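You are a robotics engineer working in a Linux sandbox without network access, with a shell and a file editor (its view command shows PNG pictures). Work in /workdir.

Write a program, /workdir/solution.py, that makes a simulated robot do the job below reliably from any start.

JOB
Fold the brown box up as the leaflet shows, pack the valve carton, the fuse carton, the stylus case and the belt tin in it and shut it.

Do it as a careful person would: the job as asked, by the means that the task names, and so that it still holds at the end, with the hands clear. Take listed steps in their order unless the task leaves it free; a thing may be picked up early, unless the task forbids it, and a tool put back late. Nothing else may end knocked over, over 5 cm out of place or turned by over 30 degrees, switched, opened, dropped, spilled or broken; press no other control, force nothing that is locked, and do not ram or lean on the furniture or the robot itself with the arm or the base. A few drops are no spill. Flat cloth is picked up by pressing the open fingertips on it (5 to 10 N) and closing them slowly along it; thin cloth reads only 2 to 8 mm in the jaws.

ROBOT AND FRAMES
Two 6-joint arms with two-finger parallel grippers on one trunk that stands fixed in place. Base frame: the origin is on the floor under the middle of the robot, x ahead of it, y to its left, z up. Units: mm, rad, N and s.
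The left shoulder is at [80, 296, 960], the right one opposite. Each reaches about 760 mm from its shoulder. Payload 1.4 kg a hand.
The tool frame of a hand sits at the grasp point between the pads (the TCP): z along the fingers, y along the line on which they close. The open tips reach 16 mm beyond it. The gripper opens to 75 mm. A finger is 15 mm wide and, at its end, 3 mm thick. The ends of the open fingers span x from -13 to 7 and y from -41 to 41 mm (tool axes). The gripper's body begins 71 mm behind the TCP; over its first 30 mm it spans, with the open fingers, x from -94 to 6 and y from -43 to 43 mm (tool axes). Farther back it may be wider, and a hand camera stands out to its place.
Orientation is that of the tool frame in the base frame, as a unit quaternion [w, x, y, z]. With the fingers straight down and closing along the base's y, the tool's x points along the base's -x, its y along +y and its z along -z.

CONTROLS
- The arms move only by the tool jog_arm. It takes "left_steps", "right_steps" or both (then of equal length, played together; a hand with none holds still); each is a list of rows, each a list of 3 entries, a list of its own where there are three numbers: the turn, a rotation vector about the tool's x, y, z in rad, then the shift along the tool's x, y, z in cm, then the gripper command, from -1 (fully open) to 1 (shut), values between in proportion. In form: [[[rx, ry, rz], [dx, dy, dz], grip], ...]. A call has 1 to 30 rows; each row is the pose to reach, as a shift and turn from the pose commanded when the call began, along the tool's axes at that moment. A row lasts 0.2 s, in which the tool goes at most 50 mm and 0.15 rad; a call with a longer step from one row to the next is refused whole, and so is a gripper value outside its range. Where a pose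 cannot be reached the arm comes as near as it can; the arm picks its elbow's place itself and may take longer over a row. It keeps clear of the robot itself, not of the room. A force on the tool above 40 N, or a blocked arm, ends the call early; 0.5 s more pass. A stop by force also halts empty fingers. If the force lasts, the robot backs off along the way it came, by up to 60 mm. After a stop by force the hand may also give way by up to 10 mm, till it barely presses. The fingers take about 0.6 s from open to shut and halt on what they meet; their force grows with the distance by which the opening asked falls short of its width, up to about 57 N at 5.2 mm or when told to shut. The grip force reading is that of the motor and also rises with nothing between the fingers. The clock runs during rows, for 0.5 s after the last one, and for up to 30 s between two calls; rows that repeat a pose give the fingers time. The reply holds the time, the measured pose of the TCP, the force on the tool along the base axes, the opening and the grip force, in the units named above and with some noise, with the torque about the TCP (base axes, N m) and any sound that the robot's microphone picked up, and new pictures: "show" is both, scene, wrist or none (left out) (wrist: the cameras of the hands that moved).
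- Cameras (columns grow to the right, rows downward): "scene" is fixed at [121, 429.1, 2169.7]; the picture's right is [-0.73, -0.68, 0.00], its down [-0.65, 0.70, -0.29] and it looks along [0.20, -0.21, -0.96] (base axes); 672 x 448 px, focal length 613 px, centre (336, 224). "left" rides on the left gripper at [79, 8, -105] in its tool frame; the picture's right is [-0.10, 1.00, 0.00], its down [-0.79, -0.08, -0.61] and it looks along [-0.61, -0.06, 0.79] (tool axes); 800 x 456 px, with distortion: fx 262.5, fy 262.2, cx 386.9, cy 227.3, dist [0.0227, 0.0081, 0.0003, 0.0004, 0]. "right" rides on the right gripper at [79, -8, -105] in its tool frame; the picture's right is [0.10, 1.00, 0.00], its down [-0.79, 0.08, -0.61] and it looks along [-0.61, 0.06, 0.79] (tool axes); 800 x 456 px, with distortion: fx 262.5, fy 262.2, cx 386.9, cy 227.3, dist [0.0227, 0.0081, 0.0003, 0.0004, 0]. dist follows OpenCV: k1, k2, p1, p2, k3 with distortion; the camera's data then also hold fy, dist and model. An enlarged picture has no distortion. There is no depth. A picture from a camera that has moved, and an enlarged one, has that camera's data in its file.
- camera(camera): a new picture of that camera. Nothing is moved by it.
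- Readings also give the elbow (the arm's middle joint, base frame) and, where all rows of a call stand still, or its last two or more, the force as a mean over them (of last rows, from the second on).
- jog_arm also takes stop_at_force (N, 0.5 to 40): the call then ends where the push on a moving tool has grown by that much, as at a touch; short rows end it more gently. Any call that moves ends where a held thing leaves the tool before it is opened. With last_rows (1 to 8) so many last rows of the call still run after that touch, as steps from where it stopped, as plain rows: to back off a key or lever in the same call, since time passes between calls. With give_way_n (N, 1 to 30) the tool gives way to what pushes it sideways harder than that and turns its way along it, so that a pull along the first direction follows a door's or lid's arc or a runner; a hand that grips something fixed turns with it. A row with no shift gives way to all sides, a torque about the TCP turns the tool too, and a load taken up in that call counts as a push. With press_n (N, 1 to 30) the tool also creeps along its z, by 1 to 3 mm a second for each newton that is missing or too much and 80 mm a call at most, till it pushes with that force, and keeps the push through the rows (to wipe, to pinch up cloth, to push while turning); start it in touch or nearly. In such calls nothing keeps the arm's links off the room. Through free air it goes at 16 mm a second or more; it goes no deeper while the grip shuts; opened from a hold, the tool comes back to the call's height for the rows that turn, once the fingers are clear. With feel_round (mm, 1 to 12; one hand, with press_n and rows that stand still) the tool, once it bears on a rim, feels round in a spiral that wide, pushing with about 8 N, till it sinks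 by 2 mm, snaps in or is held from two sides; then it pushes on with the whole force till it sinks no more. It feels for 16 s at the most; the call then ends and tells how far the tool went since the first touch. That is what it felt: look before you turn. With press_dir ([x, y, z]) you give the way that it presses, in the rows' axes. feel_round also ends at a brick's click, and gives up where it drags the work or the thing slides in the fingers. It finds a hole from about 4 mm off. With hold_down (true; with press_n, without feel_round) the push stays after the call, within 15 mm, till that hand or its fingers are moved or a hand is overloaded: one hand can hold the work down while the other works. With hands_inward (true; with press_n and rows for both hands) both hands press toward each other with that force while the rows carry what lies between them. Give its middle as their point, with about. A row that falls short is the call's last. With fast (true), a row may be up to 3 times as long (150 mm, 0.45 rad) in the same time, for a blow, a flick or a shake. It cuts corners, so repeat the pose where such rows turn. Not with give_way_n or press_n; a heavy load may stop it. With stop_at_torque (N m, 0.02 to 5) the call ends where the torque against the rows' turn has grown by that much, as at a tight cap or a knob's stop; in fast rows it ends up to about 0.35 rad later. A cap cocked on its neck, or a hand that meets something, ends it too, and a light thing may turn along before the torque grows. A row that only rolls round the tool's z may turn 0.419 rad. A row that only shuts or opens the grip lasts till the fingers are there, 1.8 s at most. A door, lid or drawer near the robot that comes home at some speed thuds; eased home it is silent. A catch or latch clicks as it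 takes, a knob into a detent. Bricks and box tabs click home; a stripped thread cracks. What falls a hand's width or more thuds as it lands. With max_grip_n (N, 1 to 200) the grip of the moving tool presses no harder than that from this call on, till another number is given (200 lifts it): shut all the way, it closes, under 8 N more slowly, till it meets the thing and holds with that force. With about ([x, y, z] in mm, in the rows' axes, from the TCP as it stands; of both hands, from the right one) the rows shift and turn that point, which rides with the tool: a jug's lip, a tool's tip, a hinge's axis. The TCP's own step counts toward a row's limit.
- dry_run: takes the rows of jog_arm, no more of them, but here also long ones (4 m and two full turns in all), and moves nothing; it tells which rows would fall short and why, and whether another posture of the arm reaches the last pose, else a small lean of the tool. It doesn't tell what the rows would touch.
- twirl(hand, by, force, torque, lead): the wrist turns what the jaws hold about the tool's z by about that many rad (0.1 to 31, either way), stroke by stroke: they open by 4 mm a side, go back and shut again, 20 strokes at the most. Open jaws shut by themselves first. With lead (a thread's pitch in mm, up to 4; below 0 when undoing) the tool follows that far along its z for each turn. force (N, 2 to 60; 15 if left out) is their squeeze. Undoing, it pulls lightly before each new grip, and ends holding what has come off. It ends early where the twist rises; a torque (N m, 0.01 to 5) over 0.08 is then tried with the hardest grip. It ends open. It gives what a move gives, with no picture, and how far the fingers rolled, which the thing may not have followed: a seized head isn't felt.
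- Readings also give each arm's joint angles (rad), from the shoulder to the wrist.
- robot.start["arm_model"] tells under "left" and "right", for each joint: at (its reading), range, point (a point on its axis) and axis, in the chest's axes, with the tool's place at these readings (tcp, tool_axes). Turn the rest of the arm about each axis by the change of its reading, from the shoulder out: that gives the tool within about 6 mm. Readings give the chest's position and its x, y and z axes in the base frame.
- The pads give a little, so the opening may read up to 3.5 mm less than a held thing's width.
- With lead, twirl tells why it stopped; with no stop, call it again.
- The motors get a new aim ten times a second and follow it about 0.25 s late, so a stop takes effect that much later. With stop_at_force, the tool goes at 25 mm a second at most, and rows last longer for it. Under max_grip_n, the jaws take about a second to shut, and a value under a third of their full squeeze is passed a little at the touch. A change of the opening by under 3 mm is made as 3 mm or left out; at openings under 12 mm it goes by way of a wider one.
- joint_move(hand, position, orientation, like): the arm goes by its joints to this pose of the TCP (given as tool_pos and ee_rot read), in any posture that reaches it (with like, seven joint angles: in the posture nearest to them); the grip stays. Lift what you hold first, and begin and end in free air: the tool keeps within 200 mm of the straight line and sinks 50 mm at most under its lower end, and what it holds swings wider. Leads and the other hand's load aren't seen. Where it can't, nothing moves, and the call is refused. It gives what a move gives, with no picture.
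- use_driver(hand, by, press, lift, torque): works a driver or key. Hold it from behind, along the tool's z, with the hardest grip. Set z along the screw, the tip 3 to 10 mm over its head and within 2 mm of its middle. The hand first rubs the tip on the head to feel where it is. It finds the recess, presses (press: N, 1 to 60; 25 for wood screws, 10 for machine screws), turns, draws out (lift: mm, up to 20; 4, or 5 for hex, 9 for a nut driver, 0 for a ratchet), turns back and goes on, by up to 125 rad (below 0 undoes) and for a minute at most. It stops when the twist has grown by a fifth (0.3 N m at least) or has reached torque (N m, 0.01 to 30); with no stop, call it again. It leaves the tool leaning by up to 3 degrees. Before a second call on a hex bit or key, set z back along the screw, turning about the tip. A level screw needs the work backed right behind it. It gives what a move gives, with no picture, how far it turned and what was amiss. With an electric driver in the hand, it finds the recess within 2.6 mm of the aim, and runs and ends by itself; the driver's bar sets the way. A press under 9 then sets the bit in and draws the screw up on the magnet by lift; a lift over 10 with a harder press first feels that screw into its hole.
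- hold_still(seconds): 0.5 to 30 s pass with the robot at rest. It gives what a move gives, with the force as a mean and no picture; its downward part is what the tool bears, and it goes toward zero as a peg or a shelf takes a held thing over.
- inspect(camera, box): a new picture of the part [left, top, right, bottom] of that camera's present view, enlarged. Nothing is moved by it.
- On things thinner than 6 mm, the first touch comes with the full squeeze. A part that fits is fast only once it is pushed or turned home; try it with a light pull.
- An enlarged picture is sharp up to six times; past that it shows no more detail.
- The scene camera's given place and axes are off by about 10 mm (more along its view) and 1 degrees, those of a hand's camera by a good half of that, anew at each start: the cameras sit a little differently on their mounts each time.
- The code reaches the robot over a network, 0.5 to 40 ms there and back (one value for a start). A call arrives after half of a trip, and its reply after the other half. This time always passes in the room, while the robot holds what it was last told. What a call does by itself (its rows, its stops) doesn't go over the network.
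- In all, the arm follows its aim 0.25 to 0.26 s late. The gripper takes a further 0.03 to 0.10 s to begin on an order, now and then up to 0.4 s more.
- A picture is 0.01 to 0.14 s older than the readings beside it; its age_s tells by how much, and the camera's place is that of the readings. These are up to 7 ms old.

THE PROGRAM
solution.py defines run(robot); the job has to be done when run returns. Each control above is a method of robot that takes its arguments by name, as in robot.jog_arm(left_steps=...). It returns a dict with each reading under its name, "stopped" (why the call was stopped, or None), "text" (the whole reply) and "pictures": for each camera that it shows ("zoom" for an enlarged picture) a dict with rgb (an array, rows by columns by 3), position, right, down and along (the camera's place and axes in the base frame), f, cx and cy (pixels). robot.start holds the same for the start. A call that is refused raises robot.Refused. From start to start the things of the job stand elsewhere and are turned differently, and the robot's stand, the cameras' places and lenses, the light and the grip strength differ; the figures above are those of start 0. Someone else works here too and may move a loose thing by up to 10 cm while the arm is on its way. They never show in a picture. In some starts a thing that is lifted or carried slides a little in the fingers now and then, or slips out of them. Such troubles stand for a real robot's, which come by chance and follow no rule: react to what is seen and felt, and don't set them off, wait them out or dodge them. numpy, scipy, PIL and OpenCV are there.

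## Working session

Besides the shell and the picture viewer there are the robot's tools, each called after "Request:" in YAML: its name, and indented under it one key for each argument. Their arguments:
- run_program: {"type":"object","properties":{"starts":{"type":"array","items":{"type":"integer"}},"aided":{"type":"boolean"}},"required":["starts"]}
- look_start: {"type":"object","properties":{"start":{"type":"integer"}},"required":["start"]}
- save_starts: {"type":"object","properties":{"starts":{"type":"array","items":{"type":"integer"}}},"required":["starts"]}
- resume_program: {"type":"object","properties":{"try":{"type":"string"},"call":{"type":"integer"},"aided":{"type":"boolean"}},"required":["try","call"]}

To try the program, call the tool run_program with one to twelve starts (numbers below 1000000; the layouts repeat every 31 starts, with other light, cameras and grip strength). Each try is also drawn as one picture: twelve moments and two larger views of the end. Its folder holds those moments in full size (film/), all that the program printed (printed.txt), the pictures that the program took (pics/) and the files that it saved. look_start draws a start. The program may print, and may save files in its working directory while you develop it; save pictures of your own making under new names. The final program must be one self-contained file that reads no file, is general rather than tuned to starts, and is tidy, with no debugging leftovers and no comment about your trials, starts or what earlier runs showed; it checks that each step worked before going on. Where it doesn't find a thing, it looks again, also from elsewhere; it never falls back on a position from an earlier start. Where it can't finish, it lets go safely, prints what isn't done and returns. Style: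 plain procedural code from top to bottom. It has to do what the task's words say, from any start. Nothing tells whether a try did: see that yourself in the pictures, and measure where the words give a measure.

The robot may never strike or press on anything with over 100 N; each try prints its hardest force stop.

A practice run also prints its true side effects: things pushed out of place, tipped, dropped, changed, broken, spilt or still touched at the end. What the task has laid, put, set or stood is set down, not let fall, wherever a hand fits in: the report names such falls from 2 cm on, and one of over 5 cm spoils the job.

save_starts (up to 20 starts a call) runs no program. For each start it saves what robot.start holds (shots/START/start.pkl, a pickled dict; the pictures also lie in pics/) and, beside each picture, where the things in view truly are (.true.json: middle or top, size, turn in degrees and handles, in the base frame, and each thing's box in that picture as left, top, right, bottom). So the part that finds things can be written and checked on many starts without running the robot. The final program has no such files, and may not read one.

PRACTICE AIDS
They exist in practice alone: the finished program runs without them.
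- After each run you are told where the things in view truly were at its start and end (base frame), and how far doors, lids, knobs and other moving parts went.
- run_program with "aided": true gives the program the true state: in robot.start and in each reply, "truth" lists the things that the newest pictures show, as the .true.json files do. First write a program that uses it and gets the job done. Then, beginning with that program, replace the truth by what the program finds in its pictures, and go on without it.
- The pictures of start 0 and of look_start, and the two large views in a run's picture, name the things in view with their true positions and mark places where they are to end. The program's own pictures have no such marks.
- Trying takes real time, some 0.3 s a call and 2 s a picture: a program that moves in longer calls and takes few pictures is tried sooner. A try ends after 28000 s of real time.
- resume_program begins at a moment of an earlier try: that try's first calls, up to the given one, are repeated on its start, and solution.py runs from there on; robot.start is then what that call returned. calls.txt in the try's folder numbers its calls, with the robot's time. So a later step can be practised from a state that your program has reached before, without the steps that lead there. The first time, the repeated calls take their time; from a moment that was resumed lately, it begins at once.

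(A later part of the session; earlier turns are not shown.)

View /workdir/pics/m.png

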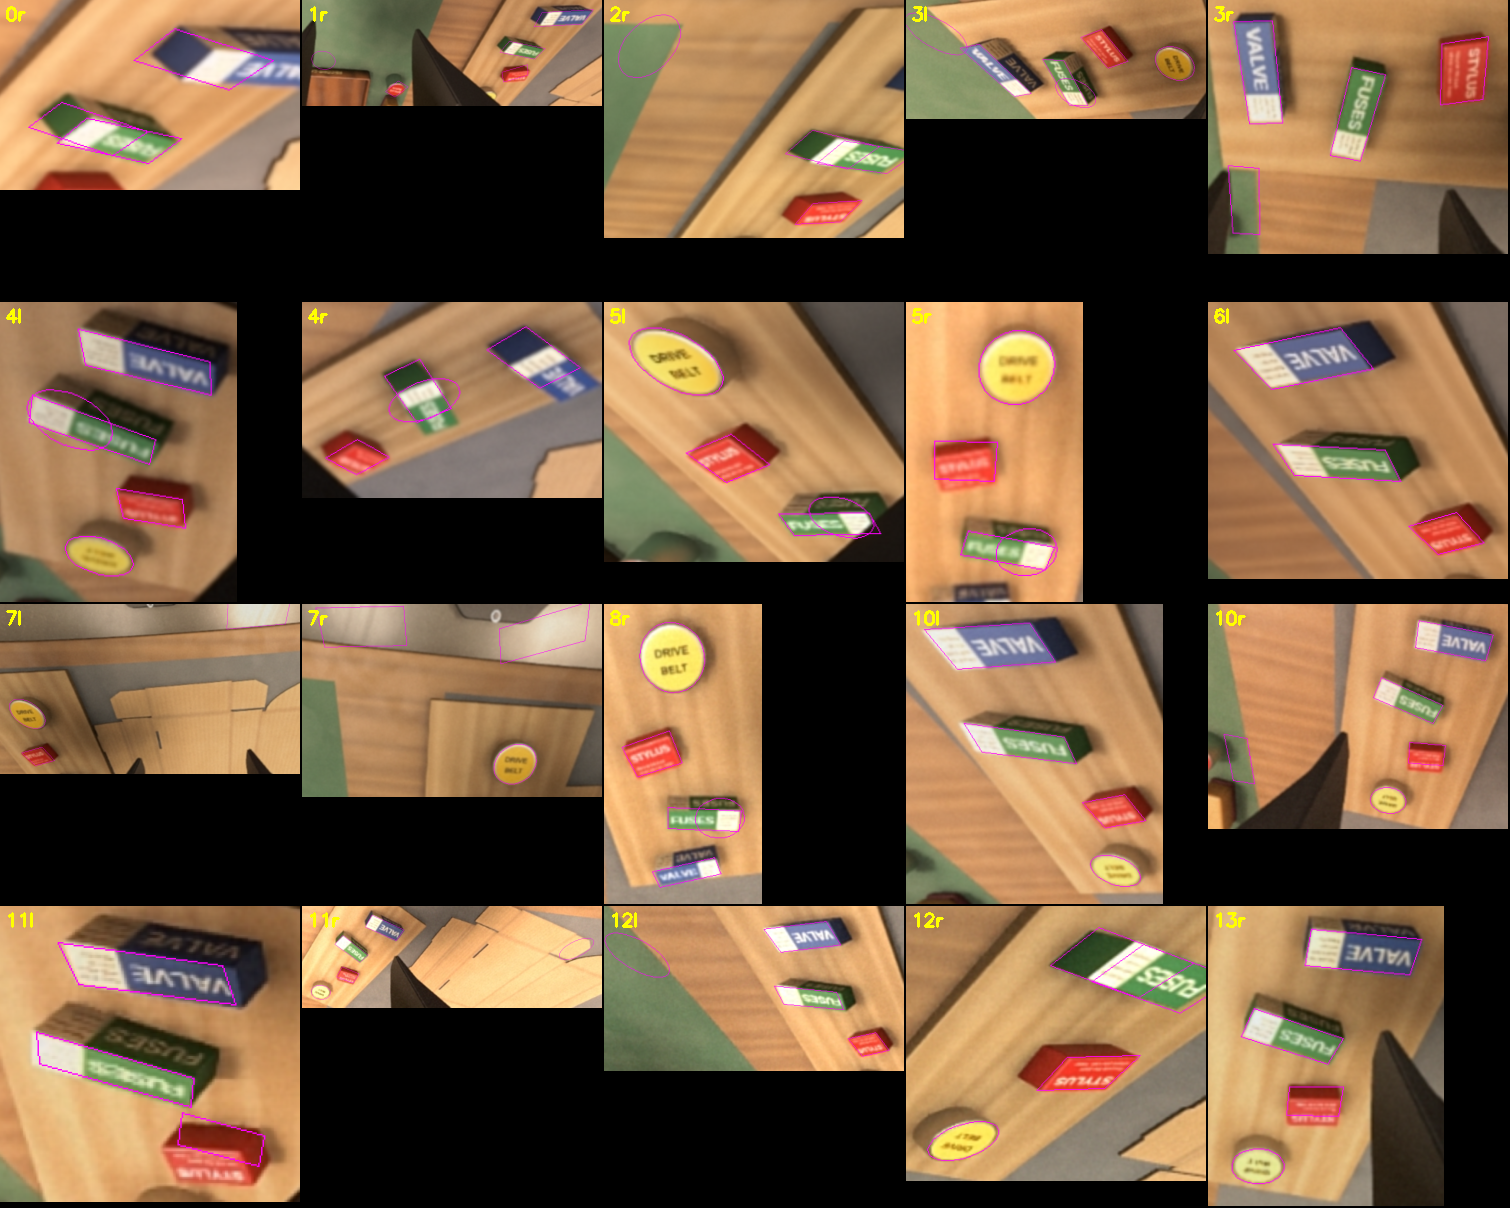

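```bash
cd /workdir; ls; wc -l src/*; cat src/a_kin.py src/b_move.py
```

```text
__pycache__
dev
fit0.py
geo.py
mk.sh
mk2.sh
pics
rect0.py
runs
shots
solution.py
src
start0
tools_truth.py
  218 src/a_kin.py
  222 src/b_move.py
  273 src/c_box.py
  231 src/d_survey.py
  214 src/e_plan.py
  391 src/f_fold.py
   94 src/g_things.py
   64 src/z_run.py
 1707 total
"""Folds a flat mailer box, packs four things in it and shuts it.

Lengths are in mm, forces in N, and angles in degrees except for the arms' joints. The pose of a hand is that of the
middle between its fingertips. The box frame lies on the table under the middle of the box's floor, with +y toward the
lid and +x toward the side called right.
"""
import re
from types import SimpleNamespace

import cv2
import numpy as np
from scipy.optimize import least_squares
from scipy.spatial.transform import Rotation

S = SimpleNamespace()
X, Y, Z = np.eye(3)
ZERO = np.zeros(3)
TABLE = 740.0


class Setback(Exception):
    """A step did not go as meant; the caller lets go, looks again and tries anew."""


# ---------------------------------------------------------------- geometry

def sin(angle):
    return np.sin(np.radians(angle))


def cos(angle):
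    return np.cos(np.radians(angle))


def atan2(y, x):
    return np.degrees(np.arctan2(y, x))


def unit(vector):
    return vector / np.maximum(np.linalg.norm(vector, axis=-1, keepdims=True), 1e-9)


def heading(azimuth):
    return np.array([cos(azimuth), sin(azimuth), 0.0])


def pose(rotation, place=ZERO):
    T = np.eye(4)
    T[:3, :3], T[:3, 3] = rotation, place
    return T


def shift(vector):
    return pose(np.eye(3), vector)


def raised(T, height):
    return shift(Z * height) @ T


def spin(vector):
    return cv2.Rodrigues(np.asarray(vector, float))[0]


def spin_of(rotation):
    return Rotation.from_matrix(rotation).as_rotvec()


def turn(axis, angle, point=ZERO):
    """The motion that turns by angle about the axis through point."""
    R = spin(np.asarray(axis, float) * np.radians(angle))
    return pose(R, point - R @ point)


def inverse(T):
    return pose(T[:3, :3].T, -T[:3, :3].T @ T[:3, 3])


def moved(T, points):
    return np.asarray(points, float) @ T[:3, :3].T + T[:3, 3]


def between(A, B, share):
    R = A[:3, :3] @ spin(share * spin_of(A[:3, :3].T @ B[:3, :3]))
    return pose(R, A[:3, 3] + share * (B[:3, 3] - A[:3, 3]))


def steps_needed(A, B, length, angle=0.12):
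    far = np.linalg.norm(B[:3, 3] - A[:3, 3]) / length
    round_ = np.linalg.norm(spin_of(A[:3, :3].T @ B[:3, :3])) / angle
    return max(1, int(np.ceil(max(far, round_))))


def ramp(count, *ranges):
    """count even steps through each (first, last) pair, without the first values."""
    return list(zip(*[np.linspace(a, b, count + 1)[1:] for a, b in ranges]))


def on_table(x, y, yaw):
    """The pose, or the array of poses, of something that lies flat on the table."""
    T = np.zeros(np.shape(x) + (4, 4))
    T[..., 0, 0] = T[..., 1, 1] = cos(yaw)
    T[..., 1, 0], T[..., 0, 1] = sin(yaw), -sin(yaw)
    T[..., 0, 3], T[..., 1, 3], T[..., 2, 3] = x, y, TABLE
    T[..., 2, 2] = T[..., 3, 3] = 1
    return T


def planar(T):
    return np.array([T[0, 3], T[1, 3], atan2(T[1, 0], T[0, 0])])


def hand_pose(place, camera_side, lean=0.0, toward=0.0):
    """Fingers down at place, the camera at the azimuth camera_side, the hand leaning toward another azimuth."""
    R = turn(heading(toward + 90), lean) @ turn(Z, camera_side) @ turn(X, 180)
    return pose(R[:3, :3], place)


def slanted(T, slant):
    """The hand leaning toward its camera, the lower corner of the fingertips at the height of their former end."""
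    return T @ turn(Y, -slant) @ shift([0, 0, -6 * abs(np.tan(np.radians(slant)))])


# ---------------------------------------------------------------- the arms

HANDS = ('left', 'right')
SIDE = {'left': 1, 'right': -1}
OTHER = {'left': 'right', 'right': 'left'}
SHOULDER = {hand: np.array([60, 300 * SIDE[hand], 960.4]) for hand in HANDS}
UPPER_ARM, FOREARM, FOREARM_BEND, WRIST_LINK = 263.9, 252.2, 0.240, 74.6
WRIST_TO_TIPS = np.array([43.9, 0, 182.0])
TCP_TO_TIPS = shift([0, 0, 16])
JOINTS = [0, 1, 3, 4, 5, 6]
LOWEST = np.array([-2.583, -1.536, 0.035, -1.536, 0.035, -2.059])
HIGHEST = np.array([3.019, 2.059, 3.054, 1.536, 3.107, 2.059])
STIFFNESS = np.array([80, 80, 80, 18, 11, 11.0]) * 1000
FRICTION_LAG = np.radians([0.15, 0.42, 0.42, 0.42, 0.3, 0.22])


def linkage(hand, q):
    """The pose of the fingertips, and a point on the axis and the axis of each joint."""
    side = SIDE[hand]
    swing = spin(-side * q[0] * Z)
    shoulder = SHOULDER[hand] + 20 * swing[:, 0]
    elbow = shoulder + UPPER_ARM * swing @ spin(q[1] * Y)[:, 2]
    wrist = elbow + FOREARM * swing @ spin((q[1] + q[2] - FOREARM_BEND) * Y)[:, 2]
    pitched = swing @ spin((q[1] + q[2] + q[3]) * Y)
    knuckle = wrist + WRIST_LINK * pitched[:, 2]
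    R = pitched @ spin(-side * (q[4] - np.pi / 2) * X) @ spin(-side * q[5] * Z)
    points = np.array([SHOULDER[hand], shoulder, elbow, wrist, knuckle, knuckle])
    axes = np.array([-side * Z, swing[:, 1], swing[:, 1], swing[:, 1], -side * pitched[:, 0], -side * R[:, 2]])
    return pose(R, knuckle + R @ WRIST_TO_TIPS), points, axes


def as_read(hand, q):
    return linkage(hand, q)[0]


def tips_at(hand, q, errors=None):
    """Where the fingertips truly are at these readings; errors holds the joints' offsets and a shift of the whole."""
    errors = S.errors[hand] if errors is None else errors
    return shift(errors[6:9]) @ as_read(hand, q + np.radians(errors[:6]))


def jacobian(hand, q, at):
    """How a point on the hand moves with each joint, a row to a joint."""
    T, points, axes = linkage(hand, q + np.radians(S.errors[hand][:6]))
    return np.cross(axes, moved(T, at) - points)


def solve_arm(hand, T):
    """The joint angles that give a pose or an array of poses, and how far the elbow is stretched (1: straight)."""
    side, R = SIDE[hand], T[..., :3, :3]
    wx, wy, wz = np.moveaxis(T[..., :3, 3] - R @ WRIST_TO_TIPS - SHOULDER[hand], -1, 0)
    swing = np.arctan2(wy, wx)
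    c, s = np.cos(swing)[..., None], np.sin(swing)[..., None]
    out, across, up = c * R[..., 0, :] + s * R[..., 1, :], c * R[..., 1, :] - s * R[..., 0, :], R[..., 2, :]
    pitch = np.arctan2(out[..., 2], up[..., 2]) % (2 * np.pi)
    tilt = -np.arcsin(np.clip(across[..., 2], -1, 1))
    ahead = np.cos(pitch) * out[..., 0] - np.sin(pitch) * up[..., 0]
    along = np.sin(pitch) * out[..., 0] + np.cos(pitch) * up[..., 0]
    roll = np.arctan2(np.cos(tilt) * across[..., 0] + np.sin(tilt) * along, ahead)
    far, high = np.hypot(wx, wy) - 20 - WRIST_LINK * np.sin(pitch), wz - WRIST_LINK * np.cos(pitch)
    stretch = (far ** 2 + high ** 2 - UPPER_ARM ** 2 - FOREARM ** 2) / (2 * UPPER_ARM * FOREARM)
    bend = np.arccos(np.clip(stretch, -1, 1))
    lift = np.arctan2(far, high) - np.arctan2(FOREARM * np.sin(bend), UPPER_ARM + FOREARM * np.cos(bend))
    elbow = bend + FOREARM_BEND
    q = np.stack([-side * swing, lift, elbow, pitch - lift - elbow, np.pi / 2 - side * tilt, -side * roll], -1)
    return q, stretch


def joints_for(hand, T):
    """The readings at which the fingertips truly are at T, and the room left to the nearest limit (below 0: none)."""
    q, stretch = solve_arm(hand, shift(-S.errors[hand][6:9]) @ T)
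    q = q - np.radians(S.errors[hand][:6])
    return q, np.minimum(np.minimum(q - LOWEST, HIGHEST - q).min(-1), 2 * (1 - stretch) - 0.06)


def finger_corners(gap, sign):
    """The hull of one finger in the hand's frame."""
    sections = [(0, -6, 2.3), (-26, -29, 7), (-46, -46, 17), (-70, -88, 32)]
    corners = [(x, sign * (gap / 2 + y), z) for z, back, thick in sections for x in (6, back) for y in (0, thick)]
    return np.array(corners, float)


def block(xs, ys, zs):
    return np.array([(x, y, z) for x in xs for y in ys for z in zs], float)


PALM = block((-95, 8), (-60, 60), (-84, -130))
WRIST = block((-80, -8), (-36, 36), (-130, -260))
CAMERA = block((0, 100), (-28, 28), (-105, -150))


def hand_parts(gap):
    return [finger_corners(gap, 1), finger_corners(gap, -1), PALM, WRIST, CAMERA]


# ---------------------------------------------------------------- moving

WORLD = np.eye(4)
OPEN = 75.0


def way(T, gap=None, force=ZERO, at=ZERO, rows=1, stride=30):
    """A waypoint: a pose, the opening, the force put on the work and where on the hand it acts, and the pace."""
    return SimpleNamespace(pose=T, gap=gap, force=np.asarray(force, float), at=np.asarray(at, float), rows=rows,
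                           stride=stride)


def ask(control, **arguments):
    try:
        reply = getattr(S.robot, control)(**arguments)
    except S.robot.Refused as refusal:
        raise Setback(f'{control} was refused: {refusal}')
    if 'left_tool_pos' in reply:
        S.reading = reply
    S.heard += str(reply.get('heard', ''))
    return reply


def read_pose(hand):
    rotation = Rotation.from_quat(np.roll(S.reading[hand + '_ee_rot'], -1)).as_matrix()
    return pose(rotation, S.reading[hand + '_tool_pos']) @ TCP_TO_TIPS


def read_joints(hand):
    return solve_arm(hand, read_pose(hand))[0]


def true_pose(hand):
    return tips_at(hand, read_joints(hand))


def opening(hand):
    return S.reading[hand + '_finger_gap']


def squeeze(hand):
    return S.reading[hand + '_gripper_force']


def aim(hand):
    """The pose last aimed at, in the box frame."""
    return inverse(S.box) @ S.aim[hand].pose


def take_over(hand, gap):
    """After a stop, the arm holds the pose that it has got to."""
    S.command[hand], S.joints[hand] = read_pose(hand), read_joints(hand)
    S.aim[hand], S.lag[hand] = way(true_pose(hand), gap), np.zeros(6)


def command_for(hand, T, force, at):
    """The pose to command so that the soft arm, with its offsets and its friction, is at T and pushes with force."""
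    q, room = joints_for(hand, T)
    if room < -0.02:
        raise Setback(f'the {hand} arm does not reach {np.round(T[:3, 3])}')
    S.lag[hand] = np.clip(S.lag[hand] + (q - S.joints[hand]) * FRICTION_LAG / FRICTION_LAG[0], -FRICTION_LAG, FRICTION_LAG)
    S.joints[hand] = q
    bend = jacobian(hand, q, at) @ force / STIFFNESS
    bend *= min(1, 92 / (1e-6 + np.linalg.norm(bend @ jacobian(hand, q, ZERO))))
    return as_read(hand, np.clip(q + S.lag[hand] + bend, LOWEST + 0.003, HIGHEST - 0.003))


def rows_for(hand, waypoints, frame):
    rows = []
    for point in waypoints:
        start = S.aim[hand]
        end = way(frame @ point.pose, start.gap if point.gap is None else point.gap, frame[:3, :3] @ point.force, point.at)
        count = max(point.rows, steps_needed(start.pose, end.pose, point.stride))
        for share in np.arange(1, count + 1) / count:
            target = command_for(hand, between(start.pose, end.pose, share), start.force + share * (end.force - start.force),
                                 start.at + share * (end.at - start.at))
            rows.append((target, start.gap + share * (end.gap - start.gap)))
        S.aim[hand] = end
    return rows


def send(rows, grip):
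    """Sends as many of the rows (a pose and a gap for each hand) as fit in a call; tells how many were carried out."""
    steps, served = {hand: [] for hand in rows[0]}, []
    origin = {hand: TCP_TO_TIPS @ inverse(S.command[hand]) for hand in steps}
    for index, row in enumerate(rows):
        parts = max(steps_needed(S.command[hand], T, 44, 0.14) for hand, (T, _) in row.items())
        if len(served) + parts > 30:
            break
        for hand, (T, gap) in row.items():
            for part in range(1, parts + 1):
                change = origin[hand] @ between(S.command[hand], T, part / parts) @ inverse(TCP_TO_TIPS)
                steps[hand].append([spin_of(change[:3, :3]).tolist(), (change[:3, 3] / 10).tolist(),
                                    float(np.clip(1 - 2 * gap / OPEN, -1, 1))])
            S.command[hand] = T
        served += [index] * parts
    reply = ask('jog_arm', max_grip_n=grip, **{hand + '_steps': own for hand, own in steps.items()})
    trouble = reply['stopped'] or ' '.join(str(text) for key, text in reply.items() if 'out of reach' in key)
    if not trouble:
        return served[-1] + 1
    for hand in HANDS if reply['stopped'] else steps:
        S.command[hand] = read_pose(hand)
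        S.adrift.add(hand)
    row = re.search(r'row (\d+)', trouble)
    if 'left the tool' in trouble and not S.carrying:
        return served[min(int(row[1]), len(served)) - 1 if row else -1]
    for hand in S.adrift:
        take_over(hand, S.aim[hand].gap)
    raise Setback(f'a move ended early: {trouble}')


def play(left=None, right=None, frame=None, grip=200):
    """Takes one hand or both through waypoints, given in the box frame unless another frame is named."""
    frame = S.box if frame is None else frame
    before = dict(S.aim)
    try:
        own = {hand: rows_for(hand, points, frame) for hand, points in zip(HANDS, (left, right)) if points}
    except Setback:
        S.aim = before
        raise
    rows = [{hand: own[hand][min(index, len(own[hand]) - 1)] for hand in own} for index in range(max(map(len, own.values())))]
    for _ in range(len(rows) + 3):
        rows = rows[send(rows, grip):]
        if not rows:
            return
    raise Setback('a move was stopped again and again')


def move(hand, waypoints, **options):
    play(**{hand: waypoints}, **options)


def outward(hand, place):
    """The azimuth from the shoulder to a place."""
    return atan2(place[1] - SHOULDER[hand][1], place[0] - SHOULDER[hand][0])


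def eased(hand, T):
    """The pose T, leaning toward the shoulder or away from it as little as the arm needs to reach it."""
    axis = heading(outward(hand, T[:3, 3]) + 90)
    for lean in (0, -5, 5, -10, 10, -15, 15, -20, 20, -30, 30, -40, -50):
        leaning = turn(axis, lean, T[:3, 3]) @ T
        if joints_for(hand, leaning)[1] > 0.06:
            return leaning
    return T


def at_height(hand, T, height):
    return eased(hand, raised(T, max(0, TABLE + height - T[2, 3])))


def travel(hand, goal, gap=None, height=None, frame=None):
    """Up to a clear height, over to above the goal by the joints, and down to the goal."""
    goal, height = (S.box if frame is None else frame) @ goal, height or clear_height()
    first, last = at_height(hand, S.aim[hand].pose, height), at_height(hand, goal, height)
    q_first, q_last = joints_for(hand, first)[0], joints_for(hand, last)[0]
    count = int(abs(q_last - q_first).max() / 0.3) + 1
    over = [tips_at(hand, q_first + (q_last - q_first) * k / count) for k in range(1, count + 1)]
    path = [way(first)] + [way(at_height(hand, T, height - 5), gap, stride=40) for T in over] + [way(goal), way(goal)]
    move(hand, path, frame=WORLD)


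def rest_pose(hand):
    return hand_pose([250, 370 * SIDE[hand], TABLE + 220], 180)


def anchor(hand, T):
    """Goes to T in free air by an absolute move, after which the pose commanded is known exactly."""
    q = joints_for(hand, T)[0]
    target = as_read(hand, q)
    tcp = target @ inverse(TCP_TO_TIPS)
    ask('joint_move', hand=hand, position=tcp[:3, 3].tolist(), like=np.insert(q, 2, 0).tolist(),
        orientation=np.roll(Rotation.from_matrix(tcp[:3, :3]).as_quat(), 1).tolist())
    S.command[hand], S.joints[hand], S.aim[hand] = target, q, way(T, S.aim[hand].gap)
    S.lag[hand] = np.zeros(6)
    S.adrift.discard(hand)


def park(hand):
    if np.linalg.norm(S.aim[hand].pose[:3, 3] - rest_pose(hand)[:3, 3]) > 20:
        travel(hand, rest_pose(hand), OPEN, max(130, clear_height()), WORLD)
    if hand in S.adrift:
        anchor(hand, rest_pose(hand))


def set_jaws(hand, gap, rows=3):
    move(hand, [way(aim(hand), gap), way(aim(hand), rows=rows)])


def clamp(hand, least, most, what):
    """Shuts the jaws, and makes sure that they hold something of a thickness between least and most."""
    set_jaws(hand, 0)
    if not least <= opening(hand) <= most:
        raise Setback(f'the {hand} hand did not get hold of the {what}')


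def let_go(hand, gap):
    set_jaws(hand, gap, 2)
    if opening(hand) < gap - 5:
        set_jaws(hand, gap + 5, 6)
    if opening(hand) < gap - 5:
        raise Setback(f'the {hand} hand did not open')


def follow(hand, steps, force, most):
    """Takes a hand through (waypoint, direction) steps, pushing harder that way until its fingertip keeps up."""
    for point, direction in steps:
        for _ in range(4):
            move(hand, [way(point.pose, point.gap, point.force + force * direction, point.at, rows=2)])
            push = S.box[:3, :3] @ direction
            behind = (moved(S.aim[hand].pose, point.at) - moved(true_pose(hand), point.at)) @ push
            levers = jacobian(hand, S.joints[hand], point.at) @ push
            force = float(np.clip(force + 0.7 * behind / (levers @ (levers / STIFFNESS)), 0, most))
            if behind < 5 or force >= most:
                break
    return force


def backed_out(T, length):
    return T @ shift([0, 0, -length])
```

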